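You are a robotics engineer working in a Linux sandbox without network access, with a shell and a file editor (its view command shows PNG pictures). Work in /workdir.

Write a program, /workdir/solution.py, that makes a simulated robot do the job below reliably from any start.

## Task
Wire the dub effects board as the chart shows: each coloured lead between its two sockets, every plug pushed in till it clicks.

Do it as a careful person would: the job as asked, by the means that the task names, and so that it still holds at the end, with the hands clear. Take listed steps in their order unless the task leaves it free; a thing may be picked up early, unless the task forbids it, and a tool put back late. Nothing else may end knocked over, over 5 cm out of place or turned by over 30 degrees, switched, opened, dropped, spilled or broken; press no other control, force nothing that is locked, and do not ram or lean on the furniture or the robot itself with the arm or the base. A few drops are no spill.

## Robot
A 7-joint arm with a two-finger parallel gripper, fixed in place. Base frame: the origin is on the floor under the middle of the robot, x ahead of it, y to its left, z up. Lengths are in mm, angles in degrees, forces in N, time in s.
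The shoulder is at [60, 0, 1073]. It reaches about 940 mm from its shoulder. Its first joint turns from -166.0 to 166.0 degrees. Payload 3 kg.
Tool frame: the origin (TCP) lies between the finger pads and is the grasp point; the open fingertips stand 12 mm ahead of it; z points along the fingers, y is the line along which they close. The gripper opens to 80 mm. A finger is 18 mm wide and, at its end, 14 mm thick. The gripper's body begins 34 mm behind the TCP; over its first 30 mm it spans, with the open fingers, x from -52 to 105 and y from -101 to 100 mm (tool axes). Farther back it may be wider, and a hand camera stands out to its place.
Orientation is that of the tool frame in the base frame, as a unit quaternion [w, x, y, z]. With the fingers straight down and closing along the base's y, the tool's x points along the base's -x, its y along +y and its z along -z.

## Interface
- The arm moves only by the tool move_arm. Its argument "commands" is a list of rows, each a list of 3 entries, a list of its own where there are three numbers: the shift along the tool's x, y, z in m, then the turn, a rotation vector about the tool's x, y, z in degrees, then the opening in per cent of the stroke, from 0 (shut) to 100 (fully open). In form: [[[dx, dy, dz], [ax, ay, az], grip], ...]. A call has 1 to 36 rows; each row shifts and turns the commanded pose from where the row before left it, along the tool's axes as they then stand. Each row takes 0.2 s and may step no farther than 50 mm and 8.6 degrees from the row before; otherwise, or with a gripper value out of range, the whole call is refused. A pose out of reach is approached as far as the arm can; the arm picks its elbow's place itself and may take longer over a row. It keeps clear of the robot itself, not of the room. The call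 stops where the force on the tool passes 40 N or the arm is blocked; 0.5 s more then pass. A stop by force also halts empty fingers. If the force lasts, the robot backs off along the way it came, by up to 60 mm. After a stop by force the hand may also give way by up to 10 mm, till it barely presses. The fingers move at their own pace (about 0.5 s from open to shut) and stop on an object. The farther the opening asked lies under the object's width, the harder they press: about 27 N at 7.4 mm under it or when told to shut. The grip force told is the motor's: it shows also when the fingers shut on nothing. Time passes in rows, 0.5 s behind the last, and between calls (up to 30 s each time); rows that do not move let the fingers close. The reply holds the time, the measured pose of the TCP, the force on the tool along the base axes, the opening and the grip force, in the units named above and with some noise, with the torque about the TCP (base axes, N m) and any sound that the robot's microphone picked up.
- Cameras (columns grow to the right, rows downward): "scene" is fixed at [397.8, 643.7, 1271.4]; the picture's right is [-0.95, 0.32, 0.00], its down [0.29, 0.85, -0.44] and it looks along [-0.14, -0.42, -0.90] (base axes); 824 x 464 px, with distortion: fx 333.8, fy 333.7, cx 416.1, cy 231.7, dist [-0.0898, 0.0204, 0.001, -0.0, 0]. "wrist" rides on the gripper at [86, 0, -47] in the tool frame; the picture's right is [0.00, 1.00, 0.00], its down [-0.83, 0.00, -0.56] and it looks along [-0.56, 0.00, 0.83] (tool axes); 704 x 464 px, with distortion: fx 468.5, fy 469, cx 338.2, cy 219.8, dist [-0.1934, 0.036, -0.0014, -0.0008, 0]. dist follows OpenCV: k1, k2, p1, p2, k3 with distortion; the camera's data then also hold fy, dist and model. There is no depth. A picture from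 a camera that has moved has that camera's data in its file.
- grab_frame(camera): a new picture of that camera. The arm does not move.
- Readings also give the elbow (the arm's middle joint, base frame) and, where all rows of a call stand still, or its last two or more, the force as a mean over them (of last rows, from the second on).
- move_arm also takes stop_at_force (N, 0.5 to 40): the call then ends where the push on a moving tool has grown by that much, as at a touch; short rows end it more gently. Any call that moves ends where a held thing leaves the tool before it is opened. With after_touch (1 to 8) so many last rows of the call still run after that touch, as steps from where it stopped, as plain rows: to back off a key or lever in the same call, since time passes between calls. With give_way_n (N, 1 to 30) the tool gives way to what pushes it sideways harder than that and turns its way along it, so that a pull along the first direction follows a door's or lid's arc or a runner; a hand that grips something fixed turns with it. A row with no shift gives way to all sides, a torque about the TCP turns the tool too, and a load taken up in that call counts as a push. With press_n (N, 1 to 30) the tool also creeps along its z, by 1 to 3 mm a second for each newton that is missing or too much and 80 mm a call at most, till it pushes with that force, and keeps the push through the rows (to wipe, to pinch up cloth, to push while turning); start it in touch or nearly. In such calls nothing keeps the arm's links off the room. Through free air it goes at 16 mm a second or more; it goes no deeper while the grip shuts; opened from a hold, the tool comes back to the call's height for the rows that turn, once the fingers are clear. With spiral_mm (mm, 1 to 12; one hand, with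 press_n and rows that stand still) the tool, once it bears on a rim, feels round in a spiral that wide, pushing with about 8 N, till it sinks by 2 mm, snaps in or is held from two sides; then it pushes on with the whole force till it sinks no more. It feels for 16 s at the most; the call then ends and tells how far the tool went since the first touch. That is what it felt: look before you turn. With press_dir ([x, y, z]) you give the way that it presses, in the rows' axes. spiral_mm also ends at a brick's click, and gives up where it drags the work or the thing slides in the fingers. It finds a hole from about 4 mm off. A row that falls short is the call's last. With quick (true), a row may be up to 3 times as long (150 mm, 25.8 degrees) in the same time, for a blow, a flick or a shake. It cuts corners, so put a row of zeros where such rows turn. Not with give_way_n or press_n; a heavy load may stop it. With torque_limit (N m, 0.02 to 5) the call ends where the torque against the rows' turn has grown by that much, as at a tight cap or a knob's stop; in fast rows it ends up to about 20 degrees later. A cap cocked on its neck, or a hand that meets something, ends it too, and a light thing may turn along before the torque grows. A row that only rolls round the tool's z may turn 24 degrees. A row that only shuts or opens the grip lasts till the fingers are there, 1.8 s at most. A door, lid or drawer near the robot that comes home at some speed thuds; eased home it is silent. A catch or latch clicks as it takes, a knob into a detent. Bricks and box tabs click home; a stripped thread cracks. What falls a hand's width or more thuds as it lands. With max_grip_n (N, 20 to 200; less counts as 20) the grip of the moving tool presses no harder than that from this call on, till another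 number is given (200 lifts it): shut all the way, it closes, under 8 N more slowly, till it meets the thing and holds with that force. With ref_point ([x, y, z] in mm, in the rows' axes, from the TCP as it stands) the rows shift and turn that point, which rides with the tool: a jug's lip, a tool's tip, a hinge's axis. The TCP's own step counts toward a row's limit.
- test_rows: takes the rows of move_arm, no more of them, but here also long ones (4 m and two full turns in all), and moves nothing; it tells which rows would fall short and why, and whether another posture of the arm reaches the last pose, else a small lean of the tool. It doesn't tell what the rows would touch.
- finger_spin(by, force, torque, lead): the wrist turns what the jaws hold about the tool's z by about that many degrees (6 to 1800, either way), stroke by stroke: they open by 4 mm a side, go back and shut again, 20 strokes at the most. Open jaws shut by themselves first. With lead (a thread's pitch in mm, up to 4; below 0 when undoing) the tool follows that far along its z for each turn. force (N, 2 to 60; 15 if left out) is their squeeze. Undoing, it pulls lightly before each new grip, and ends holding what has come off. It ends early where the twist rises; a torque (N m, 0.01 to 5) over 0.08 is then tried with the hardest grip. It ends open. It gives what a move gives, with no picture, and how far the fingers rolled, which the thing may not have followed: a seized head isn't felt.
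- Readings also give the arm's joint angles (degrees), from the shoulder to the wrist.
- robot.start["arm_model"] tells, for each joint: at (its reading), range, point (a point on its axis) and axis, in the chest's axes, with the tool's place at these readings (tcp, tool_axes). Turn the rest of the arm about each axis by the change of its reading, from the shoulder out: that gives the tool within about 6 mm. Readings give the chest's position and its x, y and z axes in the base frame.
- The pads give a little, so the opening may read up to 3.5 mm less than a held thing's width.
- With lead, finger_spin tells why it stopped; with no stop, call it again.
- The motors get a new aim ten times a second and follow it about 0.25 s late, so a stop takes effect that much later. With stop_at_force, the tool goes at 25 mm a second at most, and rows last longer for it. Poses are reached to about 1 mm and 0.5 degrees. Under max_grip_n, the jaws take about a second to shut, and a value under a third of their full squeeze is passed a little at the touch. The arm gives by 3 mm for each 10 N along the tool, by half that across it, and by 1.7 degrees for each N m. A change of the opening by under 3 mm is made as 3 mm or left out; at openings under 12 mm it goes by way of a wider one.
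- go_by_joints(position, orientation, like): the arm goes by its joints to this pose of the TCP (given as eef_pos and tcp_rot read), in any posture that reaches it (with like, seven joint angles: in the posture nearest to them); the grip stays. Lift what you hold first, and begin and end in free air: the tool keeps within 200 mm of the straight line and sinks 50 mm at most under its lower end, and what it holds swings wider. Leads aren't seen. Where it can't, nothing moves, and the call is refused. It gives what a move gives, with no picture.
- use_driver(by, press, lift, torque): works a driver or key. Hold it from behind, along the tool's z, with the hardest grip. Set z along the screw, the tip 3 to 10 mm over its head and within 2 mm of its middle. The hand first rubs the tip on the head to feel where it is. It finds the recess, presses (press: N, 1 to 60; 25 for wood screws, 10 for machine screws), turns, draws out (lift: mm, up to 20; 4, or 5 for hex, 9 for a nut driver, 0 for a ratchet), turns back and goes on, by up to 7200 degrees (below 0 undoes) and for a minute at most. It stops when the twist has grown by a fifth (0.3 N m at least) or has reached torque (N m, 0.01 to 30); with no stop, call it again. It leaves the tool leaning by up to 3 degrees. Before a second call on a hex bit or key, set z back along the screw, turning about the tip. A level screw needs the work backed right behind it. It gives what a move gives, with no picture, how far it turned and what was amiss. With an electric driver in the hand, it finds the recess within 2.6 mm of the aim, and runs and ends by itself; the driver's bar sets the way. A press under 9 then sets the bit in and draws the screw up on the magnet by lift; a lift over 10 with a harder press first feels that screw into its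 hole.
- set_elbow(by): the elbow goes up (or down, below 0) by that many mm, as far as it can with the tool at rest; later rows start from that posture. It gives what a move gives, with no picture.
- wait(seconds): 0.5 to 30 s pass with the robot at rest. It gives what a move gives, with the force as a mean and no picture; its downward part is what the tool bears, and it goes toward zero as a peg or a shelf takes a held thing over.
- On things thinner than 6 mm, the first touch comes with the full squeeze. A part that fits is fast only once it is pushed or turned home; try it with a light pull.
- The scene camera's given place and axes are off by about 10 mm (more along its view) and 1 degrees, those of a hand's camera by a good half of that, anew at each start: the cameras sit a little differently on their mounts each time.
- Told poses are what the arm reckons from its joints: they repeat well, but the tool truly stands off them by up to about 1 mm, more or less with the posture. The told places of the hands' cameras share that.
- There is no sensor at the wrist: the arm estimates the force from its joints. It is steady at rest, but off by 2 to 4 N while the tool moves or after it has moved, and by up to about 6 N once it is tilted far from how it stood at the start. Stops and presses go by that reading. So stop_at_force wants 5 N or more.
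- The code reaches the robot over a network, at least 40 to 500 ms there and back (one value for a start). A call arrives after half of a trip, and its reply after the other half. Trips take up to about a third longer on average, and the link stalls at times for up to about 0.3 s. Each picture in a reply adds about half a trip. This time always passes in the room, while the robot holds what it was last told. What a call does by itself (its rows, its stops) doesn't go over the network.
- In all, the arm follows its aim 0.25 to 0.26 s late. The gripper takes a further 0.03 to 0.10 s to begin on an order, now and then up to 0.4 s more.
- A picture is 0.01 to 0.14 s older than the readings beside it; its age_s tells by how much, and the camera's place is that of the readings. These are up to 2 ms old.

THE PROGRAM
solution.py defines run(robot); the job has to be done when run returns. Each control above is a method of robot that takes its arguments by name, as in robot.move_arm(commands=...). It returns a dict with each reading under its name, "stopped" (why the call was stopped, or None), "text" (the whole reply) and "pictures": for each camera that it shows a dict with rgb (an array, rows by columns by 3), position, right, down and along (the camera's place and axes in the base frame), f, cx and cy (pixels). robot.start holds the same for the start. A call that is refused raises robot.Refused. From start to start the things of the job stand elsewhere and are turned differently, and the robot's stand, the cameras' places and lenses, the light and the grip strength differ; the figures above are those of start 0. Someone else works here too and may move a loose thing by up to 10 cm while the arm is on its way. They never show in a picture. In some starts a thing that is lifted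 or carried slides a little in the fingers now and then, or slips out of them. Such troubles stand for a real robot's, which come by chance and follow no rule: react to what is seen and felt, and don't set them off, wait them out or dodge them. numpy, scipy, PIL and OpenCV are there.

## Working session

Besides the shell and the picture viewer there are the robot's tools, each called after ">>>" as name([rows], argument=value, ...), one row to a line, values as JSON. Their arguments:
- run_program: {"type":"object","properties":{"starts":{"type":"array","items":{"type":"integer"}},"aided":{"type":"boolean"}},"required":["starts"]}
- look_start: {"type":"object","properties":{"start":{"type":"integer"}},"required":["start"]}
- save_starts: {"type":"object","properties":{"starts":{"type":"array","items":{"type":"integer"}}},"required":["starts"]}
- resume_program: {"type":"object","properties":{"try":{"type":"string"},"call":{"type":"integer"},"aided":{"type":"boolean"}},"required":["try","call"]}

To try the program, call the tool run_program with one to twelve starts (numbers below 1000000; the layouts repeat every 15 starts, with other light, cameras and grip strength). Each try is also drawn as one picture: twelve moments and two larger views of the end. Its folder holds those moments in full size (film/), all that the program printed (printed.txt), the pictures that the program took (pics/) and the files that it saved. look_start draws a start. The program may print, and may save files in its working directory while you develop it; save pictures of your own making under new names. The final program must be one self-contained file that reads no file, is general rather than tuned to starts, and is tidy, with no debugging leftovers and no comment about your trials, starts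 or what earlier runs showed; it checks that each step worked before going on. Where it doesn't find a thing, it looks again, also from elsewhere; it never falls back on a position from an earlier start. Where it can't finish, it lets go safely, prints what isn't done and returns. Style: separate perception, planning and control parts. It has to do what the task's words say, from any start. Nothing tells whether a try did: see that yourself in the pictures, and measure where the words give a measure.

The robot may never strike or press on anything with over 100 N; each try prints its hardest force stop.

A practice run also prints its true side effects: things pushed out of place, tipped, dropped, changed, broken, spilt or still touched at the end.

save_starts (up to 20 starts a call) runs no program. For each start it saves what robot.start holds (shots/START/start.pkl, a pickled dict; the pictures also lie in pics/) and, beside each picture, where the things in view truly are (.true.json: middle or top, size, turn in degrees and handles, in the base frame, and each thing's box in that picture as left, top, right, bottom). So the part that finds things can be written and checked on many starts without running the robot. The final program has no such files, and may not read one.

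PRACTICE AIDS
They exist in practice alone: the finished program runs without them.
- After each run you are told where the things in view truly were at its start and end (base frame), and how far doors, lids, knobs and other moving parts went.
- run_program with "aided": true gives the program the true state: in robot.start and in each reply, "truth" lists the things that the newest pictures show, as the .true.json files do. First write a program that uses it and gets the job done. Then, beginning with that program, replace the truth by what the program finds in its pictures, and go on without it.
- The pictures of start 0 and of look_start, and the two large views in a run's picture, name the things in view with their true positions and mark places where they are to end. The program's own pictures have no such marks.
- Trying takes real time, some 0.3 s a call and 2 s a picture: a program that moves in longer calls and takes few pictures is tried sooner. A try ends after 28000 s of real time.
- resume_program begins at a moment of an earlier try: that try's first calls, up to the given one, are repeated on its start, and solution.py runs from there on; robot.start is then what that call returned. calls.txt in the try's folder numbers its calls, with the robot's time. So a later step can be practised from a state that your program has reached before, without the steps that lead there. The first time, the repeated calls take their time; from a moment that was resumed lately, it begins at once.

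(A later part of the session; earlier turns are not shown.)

>>> run_program(starts=[302,303,304,306,307,308,309,310,311,312,313,314])

```text
start 302: the program ran to its end; ended at 1141 s after 542 calls; force stops 0; side effects: none; picture: runs/030_start302/film.png
truly, at the start (base frame, mm): green patch lead middle [262.0, 743.0, 733.0]; green plug middle [145.0, 736.0, 737.0], turned -77.0 degrees; green plug middle [154.0, 697.0, 737.0], turned -77.0 degrees; white patch lead middle [262.0, 575.0, 736.0]; white plug middle [148.0, 547.0, 737.0], turned -67.0 degrees; white plug middle [162.0, 515.0, 737.0], turned -67.0 degrees; red patch lead middle [316.0, 542.0, 736.0]; red plug middle [238.0, 481.0, 737.0], turned -63.0 degrees; red plug middle [257.0, 443.0, 737.0], turned -61.0 degrees; blue patch lead middle [665.0, 144.0, 733.0]; blue plug middle [551.0, 117.0, 737.0], turned -67.0 degrees; blue plug middle [567.0, 80.0, 737.0], turned -67.0 degrees; yellow patch lead middle [813.0, 192.0, 733.0]; yellow plug middle [721.0, 119.0, 737.0], turned -42.0 degrees; yellow plug middle [751.0, 92.0, 737.0], turned -42.0 degrees
truly, at the end (base frame, mm): green patch lead middle [440.0, 353.0, 839.0]; green plug middle [486.0, 280.0, 779.0], turned 2.0 degrees; green plug middle [457.0, 423.0, 779.0], turned 30.0 degrees; white patch lead middle [596.0, 248.0, 833.0]; white plug middle [576.0, 304.0, 779.0], turned 150.0 degrees; white plug middle [551.0, 215.0, 779.0], turned 62.0 degrees; red patch lead middle [332.0, 362.0, 827.0]; red plug middle [356.0, 410.0, 779.0], turned 61.0 degrees; red plug middle [393.0, 374.0, 779.0], turned 60.0 degrees; blue patch lead middle [575.0, 286.0, 802.0]; blue plug middle [536.0, 344.0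, 779.0], turned 119.0 degrees; blue plug middle [523.0, 244.0, 779.0], turned -121.0 degrees; yellow patch lead middle [372.0, 420.0, 862.0]; yellow plug middle [421.0, 345.0, 779.0], turned 1.0 degrees; yellow plug middle [417.0, 463.0, 779.0], turned 28.0 degrees
All five leads are wired.

start 303: the program ran to its end; ended at 967 s after 551 calls; force stops 0; side effects: none; picture: runs/030_start303/film.png
truly, at the start (base frame, mm): green patch lead middle [121.0, 745.0, 733.0]; green plug middle [64.0, 643.0, 737.0], turned -19.0 degrees; green plug middle [102.0, 630.0, 737.0], turned -19.0 degrees; white patch lead middle [242.0, 632.0, 733.0]; white plug middle [146.0, 565.0, 737.0], turned -45.0 degrees; white plug middle [174.0, 537.0, 737.0], turned -45.0 degrees; red patch lead middle [375.0, 609.0, 733.0]; red plug middle [276.0, 546.0, 737.0], turned -47.0 degrees; red plug middle [303.0, 516.0, 737.0], turned -47.0 degrees; blue patch lead middle [716.0, 232.0, 733.0]; blue plug middle [619.0, 165.0, 737.0], turned -45.0 degrees; blue plug middle [647.0, 137.0, 737.0], turned -45.0 degrees; yellow patch lead middle [746.0, 49.0, 733.0]; yellow plug middle [629.0, 36.0, 737.0], turned -74.0 degrees; yellow plug middle [640.0, -2.0, 737.0], turned -74.0 degrees
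truly, at the end (base frame, mm): green patch lead middle [505.0, 357.0, 848.0]; green plug middle [457.0, 423.0, 779.0], turned 62.0 degrees; green plug middle [486.0, 280.0, 779.0], turned -179.0 degrees; white patch lead middle [621.0, 247.0, 818.0]; white plug middle [551.0, 215.0, 779.0], turned -118.0 degrees; white plug middle [576.0, 304.0, 779.0], turned 0.0 degrees; red patch lead middle [398.0, 430.0, 814.0]; red plug middle [356.0, 410.0, 779.0], turned 61.0 degrees; red plug middle [393.0, 373.0, 779.0], turned -180.0 degrees; blue patch lead middle [573.0, 293.0, 806.0]; blue plug middle [523.0, 243.0, 779.0], turned -116.0 degrees; blue plug middle [536.0, 344.0, 779.0], turned -92.0 degrees; yellow patch lead middle [374.0, 417.0, 864.0]; yellow plug middle [421.0, 345.0, 779.0], turned 1.0 degrees; yellow plug middle [417.0, 463.0, 779.0], turned 58.0 degrees
All five leads are wired.

start 304: the program ran to its end; ended at 1142 s after 580 calls; force stops 0; side effects: none; picture: runs/030_start304/film.png
truly, at the start (base frame, mm): green patch lead middle [231.0, 803.0, 733.0]; green plug middle [116.0, 781.0, 737.0], turned -69.0 degrees; green plug middle [130.0, 744.0, 737.0], turned -69.0 degrees; white patch lead middle [202.0, 690.0, 733.0]; white plug middle [94.0, 646.0, 737.0], turned -58.0 degrees; white plug middle [115.0, 612.0, 737.0], turned -58.0 degrees; red patch lead middle [310.0, 653.0, 733.0]; red plug middle [208.0, 595.0, 737.0], turned -52.0 degrees; red plug middle [233.0, 564.0, 737.0], turned -52.0 degrees; blue patch lead middle [656.0, 333.0, 733.0]; blue plug middle [566.0, 258.0, 737.0], turned -40.0 degrees; blue plug middle [596.0, 232.0, 737.0], turned -40.0 degrees; yellow patch lead middle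 [733.0, 254.0, 733.0]; yellow plug middle [642.0, 180.0, 737.0], turned -41.0 degrees; yellow plug middle [672.0, 154.0, 737.0], turned -41.0 degrees
truly, at the end (base frame, mm): green patch lead middle [409.0, 479.0, 867.0]; green plug middle [451.0, 386.0, 779.0], turned -12.0 degrees; green plug middle [422.0, 529.0, 779.0], turned 44.0 degrees; white patch lead middle [579.0, 353.0, 821.0]; white plug middle [540.0, 410.0, 779.0], turned 121.0 degrees; white plug middle [516.0, 321.0, 779.0], turned -119.0 degrees; red patch lead middle [302.0, 473.0, 807.0]; red plug middle [321.0, 516.0, 779.0], turned 32.0 degrees; red plug middle [358.0, 479.0, 779.0], turned 89.0 degrees; blue patch lead middle [538.0, 392.0, 804.0]; blue plug middle [501.0, 450.0, 779.0], turned 179.0 degrees; blue plug middle [488.0, 349.0, 779.0], turned -121.0 degrees; yellow patch lead middle [336.0, 523.0, 860.0]; yellow plug middle [386.0, 451.0, 779.0], turned 2.0 degrees; yellow plug middle [382.0, 569.0, 779.0], turned 59.0 degrees
red lead: the plug sits badly in the fingers; going on from there
All five leads are wired.

start 306: the program ran to its end; ended at 1222 s after 674 calls; force stops 0; side effects: none; picture: runs/030_start306/film.png
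truly, at the start (base frame, mm): green patch lead middle [178.0, 743.0, 733.0]; green plug middle [84.0, 674.0, 737.0], turned -44.0 degrees; green plug middle [112.0, 646.0, 737.0], turned -44.0 degrees; white patch lead middle [226.0, 537.0, 733.0]; white plug middle [113.0, 515.0, 737.0], turned -65.0 degrees; white plug middle [126.0, 473.0, 737.0], turned -70.0 degrees; red patch lead middle [289.0, 533.0, 736.0]; red plug middle [206.0, 451.0, 737.0], turned -39.0 degrees; red plug middle [231.0, 432.0, 737.0], turned -39.0 degrees; blue patch lead middle [666.0, 252.0, 733.0]; blue plug middle [593.0, 158.0, 737.0], turned -15.0 degrees; blue plug middle [632.0, 148.0, 737.0], turned -15.0 degrees; yellow patch lead middle [641.0, 78.0, 733.0]; yellow plug middle [597.0, -32.0, 737.0], turned -9.0 degrees; yellow plug middle [636.0, -38.0, 737.0], turned -9.0 degrees; patch chart middle [629.0, 587.0, 863.0], turned -30.0 degrees
truly, at the end (base frame, mm): green patch lead middle [441.0, 287.0, 811.0]; green plug middle [421.0, 387.0, 779.0], turned 33.0 degrees; green plug middle [451.0, 245.0, 779.0], turned 60.0 degrees; white patch lead middle [576.0, 217.0, 819.0]; white plug middle [540.0, 269.0, 779.0], turned 117.0 degrees; white plug middle [516.0, 180.0, 779.0], turned -148.0 degrees; red patch lead middle [329.0, 408.0, 832.0]; red plug middle [358.0, 338.0, 779.0], turned 2.0 degrees; red plug middle [321.0, 375.0, 779.0], turned 58.0 degrees; blue patch lead middle [534.0, 246.0, 800.0]; blue plug middle [501.0, 308.0, 779.0], turned 153.0 degrees; blue plug middle [488.0, 208.0, 779.0], turned -150.0 degrees; yellow patch lead middle [340.0, 387.0, 864.0]; yellow plug middle [386.0, 310.0, 779.0], turned 0.0 degrees; yellow plug middle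 [382.0, 427.0, 779.0], turned 59.0 degrees
red lead: the plug sits badly in the fingers; going on from there
All five leads are wired.

start 307: the program ran to its end; ended at 1275 s after 546 calls; force stops 0; side effects: none; picture: runs/030_start307/film.png
truly, at the start (base frame, mm): green patch lead middle [208.0, 739.0, 735.0]; green plug middle [100.0, 694.0, 737.0], turned -57.0 degrees; green plug middle [121.0, 659.0, 738.0], turned -55.0 degrees; white patch lead middle [194.0, 692.0, 733.0]; white plug middle [126.0, 595.0, 737.0], turned -26.0 degrees; white plug middle [163.0, 580.0, 737.0], turned -24.0 degrees; red patch lead middle [315.0, 620.0, 733.0]; red plug middle [233.0, 537.0, 737.0], turned -34.0 degrees; red plug middle [266.0, 514.0, 737.0], turned -34.0 degrees; blue patch lead middle [654.0, 246.0, 733.0]; blue plug middle [546.0, 200.0, 737.0], turned -57.0 degrees; blue plug middle [568.0, 167.0, 737.0], turned -57.0 degrees; yellow patch lead middle [830.0, 191.0, 733.0]; yellow plug middle [720.0, 150.0, 737.0], turned -60.0 degrees; yellow plug middle [740.0, 115.0, 737.0], turned -60.0 degrees
truly, at the end (base frame, mm): green patch lead middle [420.0, 432.0, 828.0]; green plug middle [486.0, 351.0, 779.0], turned 1.0 degrees; green plug middle [457.0, 494.0, 779.0], turned 61.0 degrees; white patch lead middle [614.0, 321.0, 825.0]; white plug middle [576.0, 375.0, 779.0], turned 119.0 degrees; white plug middle [551.0, 286.0, 779.0], turned -148.0 degrees; red patch lead middle [409.0, 495.0, 819.0]; red plug middle [356.0, 481.0, 779.0], turned 60.0 degrees; red plug middle [393.0, 444.0, 779.0], turned 150.0 degrees; blue patch lead middle [576.0, 365.0, 810.0]; blue plug middle [536.0, 415.0, 779.0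], turned 180.0 degrees; blue plug middle [523.0, 314.0, 779.0], turned -119.0 degrees; yellow patch lead middle [371.0, 488.0, 859.0]; yellow plug middle [421.0, 416.0, 779.0], turned 1.0 degrees; yellow plug middle [417.0, 533.0, 779.0], turned 58.0 degrees
All five leads are wired.

start 308: the program ran to its end; ended at 1242 s after 669 calls; force stops 2, the hardest at 57 N; side effects: none; picture: runs/030_start308/film.png
truly, at the start (base frame, mm): green patch lead middle [304.0, 772.0, 733.0]; green plug middle [202.0, 714.0, 737.0], turned -50.0 degrees; green plug middle [228.0, 683.0, 737.0], turned -50.0 degrees; white patch lead middle [354.0, 668.0, 734.0]; white plug middle [253.0, 610.0, 737.0], turned -49.0 degrees; white plug middle [278.0, 576.0, 738.0], turned -50.0 degrees; red patch lead middle [344.0, 618.0, 735.0]; red plug middle [297.0, 510.0, 737.0], turned -14.0 degrees; red plug middle [338.0, 502.0, 737.0], turned -12.0 degrees; blue patch lead middle [739.0, 279.0, 738.0]; blue plug middle [679.0, 180.0, 737.0], turned -21.0 degrees; blue plug middle [716.0, 165.0, 737.0], turned -22.0 degrees; yellow patch lead middle [761.0, 138.0, 733.0]; yellow plug middle [711.0, 32.0, 737.0], turned -15.0 degrees; yellow plug middle [750.0, 21.0, 737.0], turned -15.0 degrees; patch chart middle [817.0, 515.0, 863.0], turned -32.0 degrees
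truly, at the end (base frame, mm): green patch lead middle [577.0, 359.0, 842.0]; green plug middle [527.0, 423.0, 779.0], turned 32.0 degrees; green plug middle [557.0, 280.0, 779.0], turned -149.0 degrees; white patch lead middle [676.0, 232.0, 829.0]; white plug middle [646.0, 304.0, 779.0], turned 149.0 degrees; white plug middle [622.0, 215.0, 779.0], turned -150.0 degrees; red patch lead middle [395.0, 416.0, 810.0]; red plug middle [464.0, 373.0, 779.0], turned 4.0 degrees; red plug middle [427.0, 410.0, 780.0], turned 29.0 degrees; blue patch lead middle [616.0, 326.0, 809.0]; blue plug middle [606.0, 344.0, 779.0], turned 88.0 degrees; blue plug middle [594.0, 243.0, 779.0], turned -120.0 degrees; yellow patch lead middle [441.0, 420.0, 858.0]; yellow plug middle [492.0, 345.0, 779.0], turned 1.0 degrees; yellow plug middle [488.0, 463.0, 779.0], turned 30.0 degrees
blue lead: something is in the fingers' way; going on from there
red lead: the plug sits badly in the fingers; going on from there
green lead: the plug's way was blocked; going on from there
All five leads are wired.

start 309: the program ran to its end; ended at 1353 s after 733 calls; force stops 0; side effects: none; picture: runs/030_start309/film.png
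truly, at the start (base frame, mm): green patch lead middle [115.0, 764.0, 733.0]; green plug middle [18.0, 698.0, 737.0], turned -46.0 degrees; green plug middle [46.0, 670.0, 737.0], turned -46.0 degrees; white patch lead middle [121.0, 682.0, 733.0]; white plug middle [44.0, 593.0, 737.0], turned -31.0 degrees; white plug middle [78.0, 572.0, 737.0], turned -31.0 degrees; red patch lead middle [201.0, 540.0, 733.0]; red plug middle [102.0, 479.0, 737.0], turned -51.0 degrees; red plug middle [127.0, 448.0, 737.0], turned -51.0 degrees; blue patch lead middle [517.0, 233.0, 733.0]; blue plug middle [423.0, 164.0, 737.0], turned -44.0 degrees; blue plug middle [452.0, 136.0, 737.0], turned -44.0 degrees; yellow patch lead middle [662.0, 215.0, 733.0]; yellow plug middle [588.0, 125.0, 737.0], turned -30.0 degrees; yellow plug middle [623.0, 105.0, 737.0], turned -30.0 degrees; patch chart middle [620.0, 648.0, 863.0], turned -40.0 degrees
truly, at the end (base frame, mm): green patch lead middle [328.0, 382.0, 823.0]; green plug middle [380.0, 315.0, 779.0], turned 3.0 degrees; green plug middle [351.0, 458.0, 779.0], turned 61.0 degrees; white patch lead middle [508.0, 282.0, 822.0]; white plug middle [470.0, 339.0, 779.0], turned 60.0 degrees; white plug middle [445.0, 251.0, 779.0], turned -148.0 degrees; red patch lead middle [284.0, 400.0, 807.0]; red plug middle [250.0, 445.0, 779.0], turned 30.0 degrees; red plug middle [287.0, 409.0, 779.0], turned 90.0 degrees; blue patch lead middle [469.0, 320.0, 799.0]; blue plug middle [430.0, 379.0, 779.0], turned 119.0 degrees; blue plug middle [417.0, 278.0, 779.0], turned -118.0 degrees; yellow patch lead middle [269.0, 435.0, 860.0]; yellow plug middle [315.0, 381.0, 779.0], turned 147.0 degrees; yellow plug middle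 [311.0, 498.0, 779.0], turned 60.0 degrees
yellow lead: the plug didn't go in; going on from there
All five leads are wired.

start 310: the program ran to its end; ended at 1057 s after 546 calls; force stops 0; side effects: none; picture: runs/030_start310/film.png
truly, at the start (base frame, mm): green patch lead middle [172.0, 778.0, 733.0]; green plug middle [62.0, 737.0, 737.0], turned -60.0 degrees; green plug middle [82.0, 703.0, 737.0], turned -59.0 degrees; white patch lead middle [310.0, 739.0, 736.0]; white plug middle [192.0, 744.0, 737.0], turned -83.0 degrees; white plug middle [199.0, 702.0, 737.0], turned -82.0 degrees; red patch lead middle [313.0, 767.0, 739.0]; red plug middle [246.0, 678.0, 737.0], turned 139.0 degrees; red plug middle [276.0, 657.0, 737.0], turned 164.0 degrees; blue patch lead middle [748.0, 383.0, 733.0]; blue plug middle [643.0, 331.0, 737.0], turned -54.0 degrees; blue plug middle [666.0, 299.0, 737.0], turned -54.0 degrees; yellow patch lead middle [707.0, 251.0, 733.0]; yellow plug middle [618.0, 175.0, 737.0], turned -40.0 degrees; yellow plug middle [649.0, 149.0, 737.0], turned -40.0 degrees
truly, at the end (base frame, mm): green patch lead middle [423.0, 512.0, 830.0]; green plug middle [486.0, 422.0, 779.0], turned 2.0 degrees; green plug middle [457.0, 564.0, 779.0], turned 61.0 degrees; white patch lead middle [610.0, 386.0, 813.0]; white plug middle [576.0, 445.0, 779.0], turned 90.0 degrees; white plug middle [551.0, 357.0, 779.0], turned -149.0 degrees; red patch lead middle [410.0, 574.0, 827.0]; red plug middle [393.0, 515.0, 779.0], turned -31.0 degrees; red plug middle [356.0, 551.0, 779.0], turned -122.0 degrees; blue patch lead middle [576.0, 418.0, 804.0]; blue plug middle [523.0, 385.0, 779.0], turned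 -119.0 degrees; blue plug middle [536.0, 485.0, 779.0], turned -91.0 degrees; yellow patch lead middle [437.0, 550.0, 874.0]; yellow plug middle [417.0, 604.0, 779.0], turned 58.0 degrees; yellow plug middle [421.0, 487.0, 779.0], turned 150.0 degrees
All five leads are wired.

start 311: the program ran to its end; ended at 1204 s after 631 calls; force stops 0; side effects: none; picture: runs/030_start311/film.png
truly, at the start (base frame, mm): green patch lead middle [78.0, 729.0, 733.0]; green plug middle [31.0, 622.0, 737.0], turned -14.0 degrees; green plug middle [70.0, 612.0, 737.0], turned -14.0 degrees; white patch lead middle [200.0, 641.0, 733.0]; white plug middle [103.0, 574.0, 737.0], turned -46.0 degrees; white plug middle [131.0, 546.0, 737.0], turned -46.0 degrees; red patch lead middle [337.0, 616.0, 733.0]; red plug middle [259.0, 577.0, 737.0], turned -80.0 degrees; red plug middle [263.0, 537.0, 737.0], turned -79.0 degrees; blue patch lead middle [624.0, 253.0, 733.0]; blue plug middle [533.0, 178.0, 737.0], turned -40.0 degrees; blue plug middle [564.0, 152.0, 737.0], turned -40.0 degrees; yellow patch lead middle [652.0, 149.0, 733.0]; yellow plug middle [597.0, 45.0, 737.0], turned -18.0 degrees; yellow plug middle [635.0, 33.0, 737.0], turned -18.0 degrees
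truly, at the end (base frame, mm): green patch lead middle [471.0, 393.0, 846.0]; green plug middle [421.0, 458.0, 779.0], turned 63.0 degrees; green plug middle [451.0, 315.0, 779.0], turned 151.0 degrees; white patch lead middle [578.0, 284.0, 827.0]; white plug middle [540.0, 339.0, 779.0], turned 90.0 degrees; white plug middle [516.0, 251.0, 779.0], turned -150.0 degrees; red patch lead middle [301.0, 393.0, 838.0]; red plug middle [321.0, 446.0, 779.0], turned 62.0 degrees; red plug middle [358.0, 409.0, 779.0], turned 88.0 degrees; blue patch lead middle [537.0, 331.0, 810.0]; blue plug middle [501.0, 379.0, 779.0], turned -150.0 degrees; blue plug middle [488.0, 279.0, 779.0], turned -119.0 degrees; yellow patch lead middle [407.0, 442.0, 871.0]; yellow plug middle [382.0, 498.0, 779.0], turned 60.0 degrees; yellow plug middle [386.0, 381.0, 779.0], turned 151.0 degrees; patch chart middle [578.0, 662.0, 863.0], turned -26.0 degrees
blue lead: the plug sits badly in the fingers; going on from there
All five leads are wired.

start 312: the program ran to its end; ended at 1048 s after 606 calls; force stops 0; side effects: none; picture: runs/030_start312/film.png
truly, at the start (base frame, mm): green patch lead middle [214.0, 741.0, 733.0]; green plug middle [111.0, 684.0, 737.0], turned -51.0 degrees; green plug middle [136.0, 653.0, 737.0], turned -51.0 degrees; white patch lead middle [299.0, 740.0, 733.0]; white plug middle [207.0, 667.0, 737.0], turned -42.0 degrees; white plug middle [237.0, 640.0, 737.0], turned -42.0 degrees; red patch lead middle [327.0, 606.0, 733.0]; red plug middle [222.0, 555.0, 737.0], turned -54.0 degrees; red plug middle [245.0, 523.0, 737.0], turned -54.0 degrees; blue patch lead middle [750.0, 291.0, 733.0]; blue plug middle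 [636.0, 265.0, 737.0], turned -67.0 degrees; blue plug middle [651.0, 228.0, 737.0], turned -67.0 degrees; yellow patch lead middle [840.0, 214.0, 733.0]; yellow plug middle [724.0, 194.0, 737.0], turned -71.0 degrees; yellow plug middle [737.0, 157.0, 737.0], turned -71.0 degrees
truly, at the end (base frame, mm): green patch lead middle [453.0, 469.0, 823.0]; green plug middle [522.0, 386.0, 779.0], turned 2.0 degrees; green plug middle [492.0, 529.0, 779.0], turned 32.0 degrees; white patch lead middle [650.0, 355.0, 821.0]; white plug middle [611.0, 410.0, 779.0], turned 120.0 degrees; white plug middle [587.0, 321.0, 779.0], turned -119.0 degrees; red patch lead middle [427.0, 540.0, 806.0]; red plug middle [392.0, 516.0, 779.0], turned 59.0 degrees; red plug middle [429.0, 479.0, 779.0], turned -124.0 degrees; blue patch lead middle [609.0, 383.0, 806.0]; blue plug middle [559.0, 349.0, 779.0], turned -118.0 degrees; blue plug middle [571.0, 449.0, 779.0], turned -92.0 degrees; yellow patch lead middle [444.0, 523.0, 875.0]; yellow plug middle [453.0, 568.0, 779.0], turned 30.0 degrees; yellow plug middle [456.0, 451.0, 779.0], turned 121.0 degrees; patch chart middle [749.0, 620.0, 863.0], turned -55.0 degrees
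All five leads are wired.

start 313: the program ran to its end; ended at 1370 s after 743 calls; force stops 1, the hardest at 40 N; side effects: none; picture: runs/030_start313/film.png
truly, at the start (base frame, mm): green patch lead middle [89.0, 712.0, 733.0]; green plug middle [17.0, 620.0, 737.0], turned -28.0 degrees; green plug middle [52.0, 601.0, 737.0], turned -28.0 degrees; white patch lead middle [200.0, 636.0, 733.0]; white plug middle [108.0, 562.0, 737.0], turned -41.0 degrees; white plug middle [138.0, 536.0, 737.0], turned -41.0 degrees; red patch lead middle [256.0, 550.0, 733.0]; red plug middle [168.0, 474.0, 737.0], turned -40.0 degrees; red plug middle [198.0, 448.0, 737.0], turned -40.0 degrees; blue patch lead middle [610.0, 255.0, 733.0]; blue plug middle [528.0, 169.0, 737.0], turned -27.0 degrees; blue plug middle [564.0, 151.0, 737.0], turned -27.0 degrees; yellow patch lead middle [743.0, 177.0, 733.0]; yellow plug middle [631.0, 141.0, 737.0], turned -62.0 degrees; yellow plug middle [650.0, 105.0, 737.0], turned -62.0 degrees
truly, at the end (base frame, mm): green patch lead middle [471.0, 391.0, 850.0]; green plug middle [421.0, 458.0, 779.0], turned 62.0 degrees; green plug middle [451.0, 316.0, 779.0], turned -179.0 degrees; white patch lead middle [578.0, 278.0, 822.0]; white plug middle [540.0, 339.0, 779.0], turned 149.0 degrees; white plug middle [516.0, 250.0, 779.0], turned 165.0 degrees; red patch lead middle [366.0, 459.0, 815.0]; red plug middle [321.0, 445.0, 779.0], turned 30.0 degrees; red plug middle [358.0, 409.0, 779.0], turned -150.0 degrees; blue patch lead middle [534.0, 324.0, 807.0]; blue plug middle [500.0, 379.0, 779.0], turned -179.0 degrees; blue plug middle [488.0, 279.0, 779.0], turned -120.0 degrees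; yellow patch lead middle [366.0, 445.0, 879.0]; yellow plug middle [382.0, 498.0, 779.0], turned 29.0 degrees; yellow plug middle [386.0, 381.0, 779.0], turned 1.0 degrees; patch chart middle [588.0, 619.0, 863.0], turned -43.0 degrees
blue lead: the fingers don't hold just a plug's barrel; going on from there
blue lead: something is in the fingers' way; going on from there
red lead: something is in the fingers' way; going on from there
white lead: the fingers don't hold just a plug's barrel; going on from there
white lead: the fingers don't hold just a plug's barrel; going on from there
green lead: the plug sits badly in the fingers; going on from there
yellow lead: the fingers don't hold just a plug's barrel; going on from there
yellow lead: the fingers don't hold just a plug's barrel; going on from there
All five leads are wired.

start 314: the program ran to its end; ended at 1157 s after 580 calls; force stops 0; side effects: none; picture: runs/030_start314/film.png
truly, at the start (base frame, mm): green patch lead middle [246.0, 705.0, 733.0]; green plug middle [173.0, 612.0, 737.0], turned -28.0 degrees; green plug middle [208.0, 593.0, 737.0], turned -28.0 degrees; white patch lead middle [331.0, 604.0, 733.0]; white plug middle [232.0, 541.0, 737.0], turned -47.0 degrees; white plug middle [259.0, 511.0, 737.0], turned -47.0 degrees; red patch lead middle [421.0, 598.0, 733.0]; red plug middle [328.0, 526.0, 737.0], turned -42.0 degrees; red plug middle [358.0, 499.0, 737.0], turned -42.0 degrees; blue patch lead middle [696.0, 204.0, 733.0]; blue plug middle [604.0, 128.0, 737.0], turned -36.0 degrees; blue plug middle [636.0, 106.0, 737.0], turned -35.0 degrees; yellow patch lead middle [766.0, 111.0, 733.0]; yellow plug middle [700.0, 13.0, 737.0],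 turned -24.0 degrees; yellow plug middle [737.0, -3.0, 737.0], turned -24.0 degrees
truly, at the end (base frame, mm): green patch lead middle [493.0, 365.0, 833.0]; green plug middle [557.0, 280.0, 779.0], turned 1.0 degrees; green plug middle [527.0, 423.0, 779.0], turned 31.0 degrees; white patch lead middle [684.0, 251.0, 826.0]; white plug middle [646.0, 304.0, 779.0], turned 119.0 degrees; white plug middle [622.0, 215.0, 779.0], turned -148.0 degrees; red patch lead middle [488.0, 420.0, 836.0]; red plug middle [464.0, 373.0, 779.0], turned -29.0 degrees; red plug middle [427.0, 410.0, 779.0], turned 30.0 degrees; blue patch lead middle [642.0, 289.0, 809.0]; blue plug middle [606.0, 344.0, 779.0], turned -151.0 degrees; blue plug middle [594.0, 243.0, 779.0], turned -120.0 degrees; yellow patch lead middle [439.0, 424.0, 850.0]; yellow plug middle [492.0, 345.0, 779.0], turned -30.0 degrees; yellow plug middle [488.0, 462.0, 779.0], turned 58.0 degrees; patch chart middle [762.0, 549.0, 863.0], turned -54.0 degrees
All five leads are wired.
```

```bash
cd /workdir; for s in 308 313 309; do echo "== $s"; grep -B7 -A6 -E "passed its limit|didn't go in" runs/030_start$s/notes.txt | cut -c1-200; done; echo; grep -B5 -A3 "passed its limit" runs/030_start308/moves.txt runs/030_start313/moves.txt | cut -d- -f2- | cut -c1-230
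```

```text
== 308
[428] look_round green (-490,64,-32) ['(-452,51,-32)h-95d-0s1.00', '(-491,54,-31)h-95d-0s1.00'] T:
[430] plug_again (-452,51,-32)h-95d-0s1.00 T:
[432] plug_again (-451,51,-32)h-95d1s0.94 T:
[437] pick open28 slide0 shove0 cost0.0 yaw-95 dz1.1 t797 at(-451,63,13) F(1,0,0) gap13.7 q(69,52,8,84,-9,44,41)
[440] held_plug sw94 reach51.3 grip(-0.0,5.4) tip[51.1  0.6  1.5] sc1.12 n2 
[445] swing_upright t819 at(-203,-34,59) F(1,0,-1) gap14.0 q(38,26,24,125,-43,46,-41)
[448] held_plug sw6 reach51.4 grip(-6.6,6.4) tip[-0.9  0.4 57.5] sc1.41 n2 
[450]    ! move_arm stopped in row 6: the force on the tool passed its limit at 57 N (the   t829 at(-187,-35,159) F(4,-2,-5) gap14.0 q(33,13,28,125,-30,55,-53)
[450] SETBACK lay_out the plug's way was blocked t829 at(-187,-35,159) F(4,-2,-5) gap14.0 q(33,13,28,125,-30,55,-53)
[452]    ! move_arm stopped in row 13: the force on the tool passed its limit at 41 N (the  t834 at(-207,-28,144) F(6,-5,-2) gap14.0 q(34,14,24,126,-10,47,1)
[454]    ! move_arm stopped in row 4: the force on the tool changed by as much as was aske  t843 at(-232,-28,16) F(1,2,3) gap14.0 q(44,30,16,126,-18,27,28)
[456] put_down t846 at(-232,-29,76) F(1,0,1) gap45.2 q(41,22,19,128,-14,33,25)
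[457] recover t852 at(-232,-29,210) F(-1,1,0) gap45.2 q(38,6,23,126,-4,50,18)
[461] look_round green (-240,-30,-28) ['(-331,-2,-32)h-131d0s1.00', '(-236,-48,-31)h-74d6s0.97'] T:
[463] plug_again (-331,-2,-32)h-131d1s1.00 T:
[465] plug_again (-331,-3,-32)h-131d-1s0.93 T:
== 313
[146]    ! move_arm  snap t280 at(48,80,32) F(-1,0,15) gap13.6 q(86,42,-43,118,41,37,61)
[149] push_home SEND True t282 at(48,80,32) F(4,5,3) gap13.6 q(86,41,-42,118,41,36,60)
[153] height_in_socket SEND 0.0
[153] wire blue ======== t293 at(48,77,209) F(0,-1,0) gap23.6 q(101,22,-62,118,21,52,72)
[158] look_round red (-247,-81,-32) ['(-246,-88,-32)h-84d-1s0.99', '(-207,-84,-33)h-85d3s0.99'] T:
[160] plug_again (-247,-88,-32)h-84d-1s1.00 T:
[162] plug_again (-247,-88,-32)h-85d-3s0.98 T:
[166]    ! move_arm stopped in row 3: the force on the tool passed its limit at 40 N (the   t319 at(-259,-76,-27) F(-2,-1,0) gap28.0 q(73,32,4,134,-9,15,34)
[166] SETBACK pick_up/pick something is in the fingers' way t319 at(-259,-76,-27) F(-2,-1,0) gap28.0 q(73,32,4,134,-9,15,34)
[167] recover t329 at(-259,-77,210) F(0,0,-2) gap28.0 q(68,-1,10,134,0,46,28)
[171] look_round red (-247,-81,-32) ['(-207,-85,-30)h-85d-1s0.99', '(-253,-88,-31)h-87d0s0.99'] T:
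[173] plug_again (-253,-89,-31)h-87d0s1.00 T:
[175] plug_again (-253,-89,-31)h-87d-0s0.97 T:
[180] pick open28 slide0 shove0 cost1.5 yaw-87 dz1.3 t351 at(-254,-77,14) F(0,0,-3) gap13.6 q(71,25,5,136,-7,19,34)
== 309
[616] held_plug sw-0 reach46.5 grip(-1.6,5.7) tip[-1.9  0.7 52.2] sc1.43 n2 
[621]    ! move_arm stopped in row 7: the force on the tool changed by as much as was aske  t1155 at(-25,1,49) F(1,0,2) gap14.0 q(20,18,32,144,-26,23,-90)
[623] feed_pin FILTER OUT yaw30 t1157 at(-25,1,44) F(-2,-1,3) gap14.0 q(21,19,31,144,-28,22,-89)
[639] push_home FILTER OUT False t1180 at(-26,-1,23) F(2,6,5) gap14.0 q(21,23,29,143,-36,19,-83)
[642] grip_standing t1184 at(-26,0,32) F(1,1,-2) gap14.0 q(19,22,32,143,-33,21,-85)
[651] push_home FILTER OUT False t1200 at(-25,0,26) F(1,3,4) gap14.0 q(18,23,32,143,-38,20,-82)
[660] pull_out t1210 at(-26,-2,106) F(1,-2,-1) gap14.0 q(4,9,50,146,-14,29,-99)
[660] SETBACK insert the plug didn't go in t1210 at(-26,-2,106) F(1,-2,-1) gap14.0 q(4,9,50,146,-14,29,-99)
[663]    ! move_arm stopped in row 12: the force on the tool changed by as much as was ask  t1222 at(-314,11,12) F(-2,-1,3) gap14.0 q(60,38,24,115,-29,32,88)
[665] put_down t1224 at(-314,12,72) F(1,0,1) gap45.0 q(57,31,28,117,-24,38,85)
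[673] inspect 9 {} [] 
[673] recover t1242 at(-56,-57,219) F(-1,-2,2) gap80.0 q(43,-20,22,153,-3,42,71)
[678] look_round yellow (-315,10,-28) ['(-253,-20,-29)h-174d-2s1.00'] T:
[680] plug_again (-254,-19,-30)h-174d-1s1.00 T:
```

```bash
cd /workdir; grep -B3 -A1 SETBACK runs/030_start313/notes.txt | cut -c1-180; grep -c grip_in runs/030*/notes.txt
```

```text
[76] look_round blue (290,0,345) ['(343,13,-31)h48d6s1.00'] T:
[78] plug_again (342,11,-31)h47d6s0.99 T:
[80] plug_again (344,13,-32)h48d6s0.96 T:
[85] SETBACK pick_up/pick the fingers don't hold just a plug's barrel t152 at(334,3,-27) F(1,0,0) gap23.6 q(15,40,-2,114,4,26,-173)
[90] put_down t160 at(290,109,37) F(0,-1,-1) gap45.2 q(23,42,-3,99,3,40,-164)
--
[97] plug_again (285,126,-33)h70d-3s0.98 T:
[99] plug_again (286,127,-32)h71d-0s0.80 T:
[101]    ! move_arm stopped in row 10: the force on the tool changed by as much as was ask  t189 at(282,116,-22) F(0,1,4) gap21.6 q(20,49,2,96,-3,35,-183)
[104] SETBACK pick_up/pick something is in the fingers' way t191 at(282,116,-24) F(-2,-1,14) gap21.6 q(20,49,2,96,-3,35,-182)
[105] recover t201 at(282,113,208) F(-1,0,-1) gap21.6 q(18,26,4,97,-2,57,-183)
--
[160] plug_again (-247,-88,-32)h-84d-1s1.00 T:
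[162] plug_again (-247,-88,-32)h-85d-3s0.98 T:
[166]    ! move_arm stopped in row 3: the force on the tool passed its limit at 40 N (the   t319 at(-259,-76,-27) F(-2,-1,0) gap28.0 q(73,32,4,134,-9,15,34)
[166] SETBACK pick_up/pick something is in the fingers' way t319 at(-259,-76,-27) F(-2,-1,0) gap28.0 q(73,32,4,134,-9,15,34)
[167] recover t329 at(-259,-77,210) F(0,0,-2) gap28.0 q(68,-1,10,134,0,46,28)
--
[329] look_round white (323,0,345) ['(294,48,-27)h-11d12s0.89'] T:
[331] plug_again (294,44,-27)h-15d12s0.96 T:
[333] plug_again (294,43,-26)h-17d13s0.88 T:
[338] SETBACK pick_up/pick the fingers don't hold just a plug's barrel t639 at(281,46,-21) F(-1,0,1) gap6.8 q(30,42,-11,111,15,28,-110)
[343] put_down t647 at(365,10,36) F(0,0,-1) gap44.8 q(24,36,-14,111,14,35,-118)
--
[358] pick open28 slide0 shove0 cost0.0 yaw-27 dz1.8 t677 at(347,2,14) F(0,-1,-2) gap13.6 q(-2,37,13,114,-15,31,-87)
[361] held_plug sw81 reach51.3 grip(0.3,3.7) tip[50.9  0.6 12. ] sc1.10 n2 
[363]    ! move_arm stopped in row 25: the held thing left the tool; the commanded pose is  t689 at(230,-36,55) F(-1,-1,0) gap0.0 q(81,34,-52,140,6,14,75)
[363] SETBACK stand_upright/swing_upright the fingers don't hold just a plug's barrel t689 at(230,-36,55) F(-1,-1,0) gap0.0 q(81,34,-52,140,6,14,75)
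[365] recover t697 at(230,-36,210) F(-1,-1,-1) gap24.0 q(119,22,-94,139,-4,34,74)
--
[520] plug_again (-208,66,-28)h-145d13s1.00 T:
[526] pick open34 slide12 shove0 cost4.7 yaw-161 dz0.3 t990 at(-195,75,23) F(1,0,-1) gap13.6 q(74,36,-9,113,9,32,85)
[529] held_plug sw77 reach57.8 grip(-0.2,6.6) tip[56.   0.9 19.7] sc1.18 n2 
[529] SETBACK stand_upright the plug sits badly in the fingers t992 at(-196,75,47) F(0,0,-2) gap13.6 q(74,33,-9,114,8,34,86)
[531]    ! move_arm stopped in row 4: the held thing left the tool; the commanded pose is   t997 at(-235,84,47) F(1,-2,0) gap0.0 q(77,36,-9,108,8,37,90)
--
[600] plug_again (322,53,-32)h-103d-2s0.91 T:
[606] pick open28 slide60 shove0 cost3.4 yaw-103 dz0.6 t1140 at(325,67,13) F(0,-1,-1) gap13.6 q(5,42,12,103,-14,36,-7)
[608]    ! move_arm stopped in row 1: the held thing left the tool; the commanded pose is   t1142 at(325,67,38) F(1,0,-1) gap0.0 q(5,39,12,104,-13,38,-8)
[608] SETBACK pick_up/measure_grip/withdraw the fingers don't hold just a plug's barrel t1142 at(325,67,38) F(1,0,-1) gap0.0 q(5,39,12,104,-13,38,-8)
[610] recover t1150 at(325,68,210) F(0,-1,-2) gap24.0 q(2,23,16,102,-7,56,-11)
--
[618] plug_again (279,71,-32)h-135d-2s0.99 T:
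[623] pick open28 slide0 shove0 cost0.0 yaw-135 dz0.6 t1170 at(288,80,13) F(1,0,-1) gap13.2 q(11,41,9,105,-10,35,26)
[625]    ! move_arm stopped in row 1: the held thing left the tool; the commanded pose is   t1171 at(288,80,34) F(-1,-1,-2) gap0.0 q(11,38,9,106,-9,36,26)
[625] SETBACK pick_up/measure_grip/withdraw the fingers don't hold just a plug's barrel t1171 at(288,80,34) F(-1,-1,-2) gap0.0 q(11,38,9,106,-9,36,26)
[627] recover t1180 at(288,79,210) F(-1,0,-2) gap24.0 q(9,21,12,104,-5,55,23)
runs/030_start302/notes.txt:0
runs/030_start303/notes.txt:0
runs/030_start304/notes.txt:0
runs/030_start306/notes.txt:0
runs/030_start307/notes.txt:0
runs/030_start308/notes.txt:0
runs/030_start309/notes.txt:0
runs/030_start310/notes.txt:0
runs/030_start311/notes.txt:0
runs/030_start312/notes.txt:0
runs/030_start313/notes.txt:1
runs/030_start314/notes.txt:0
```

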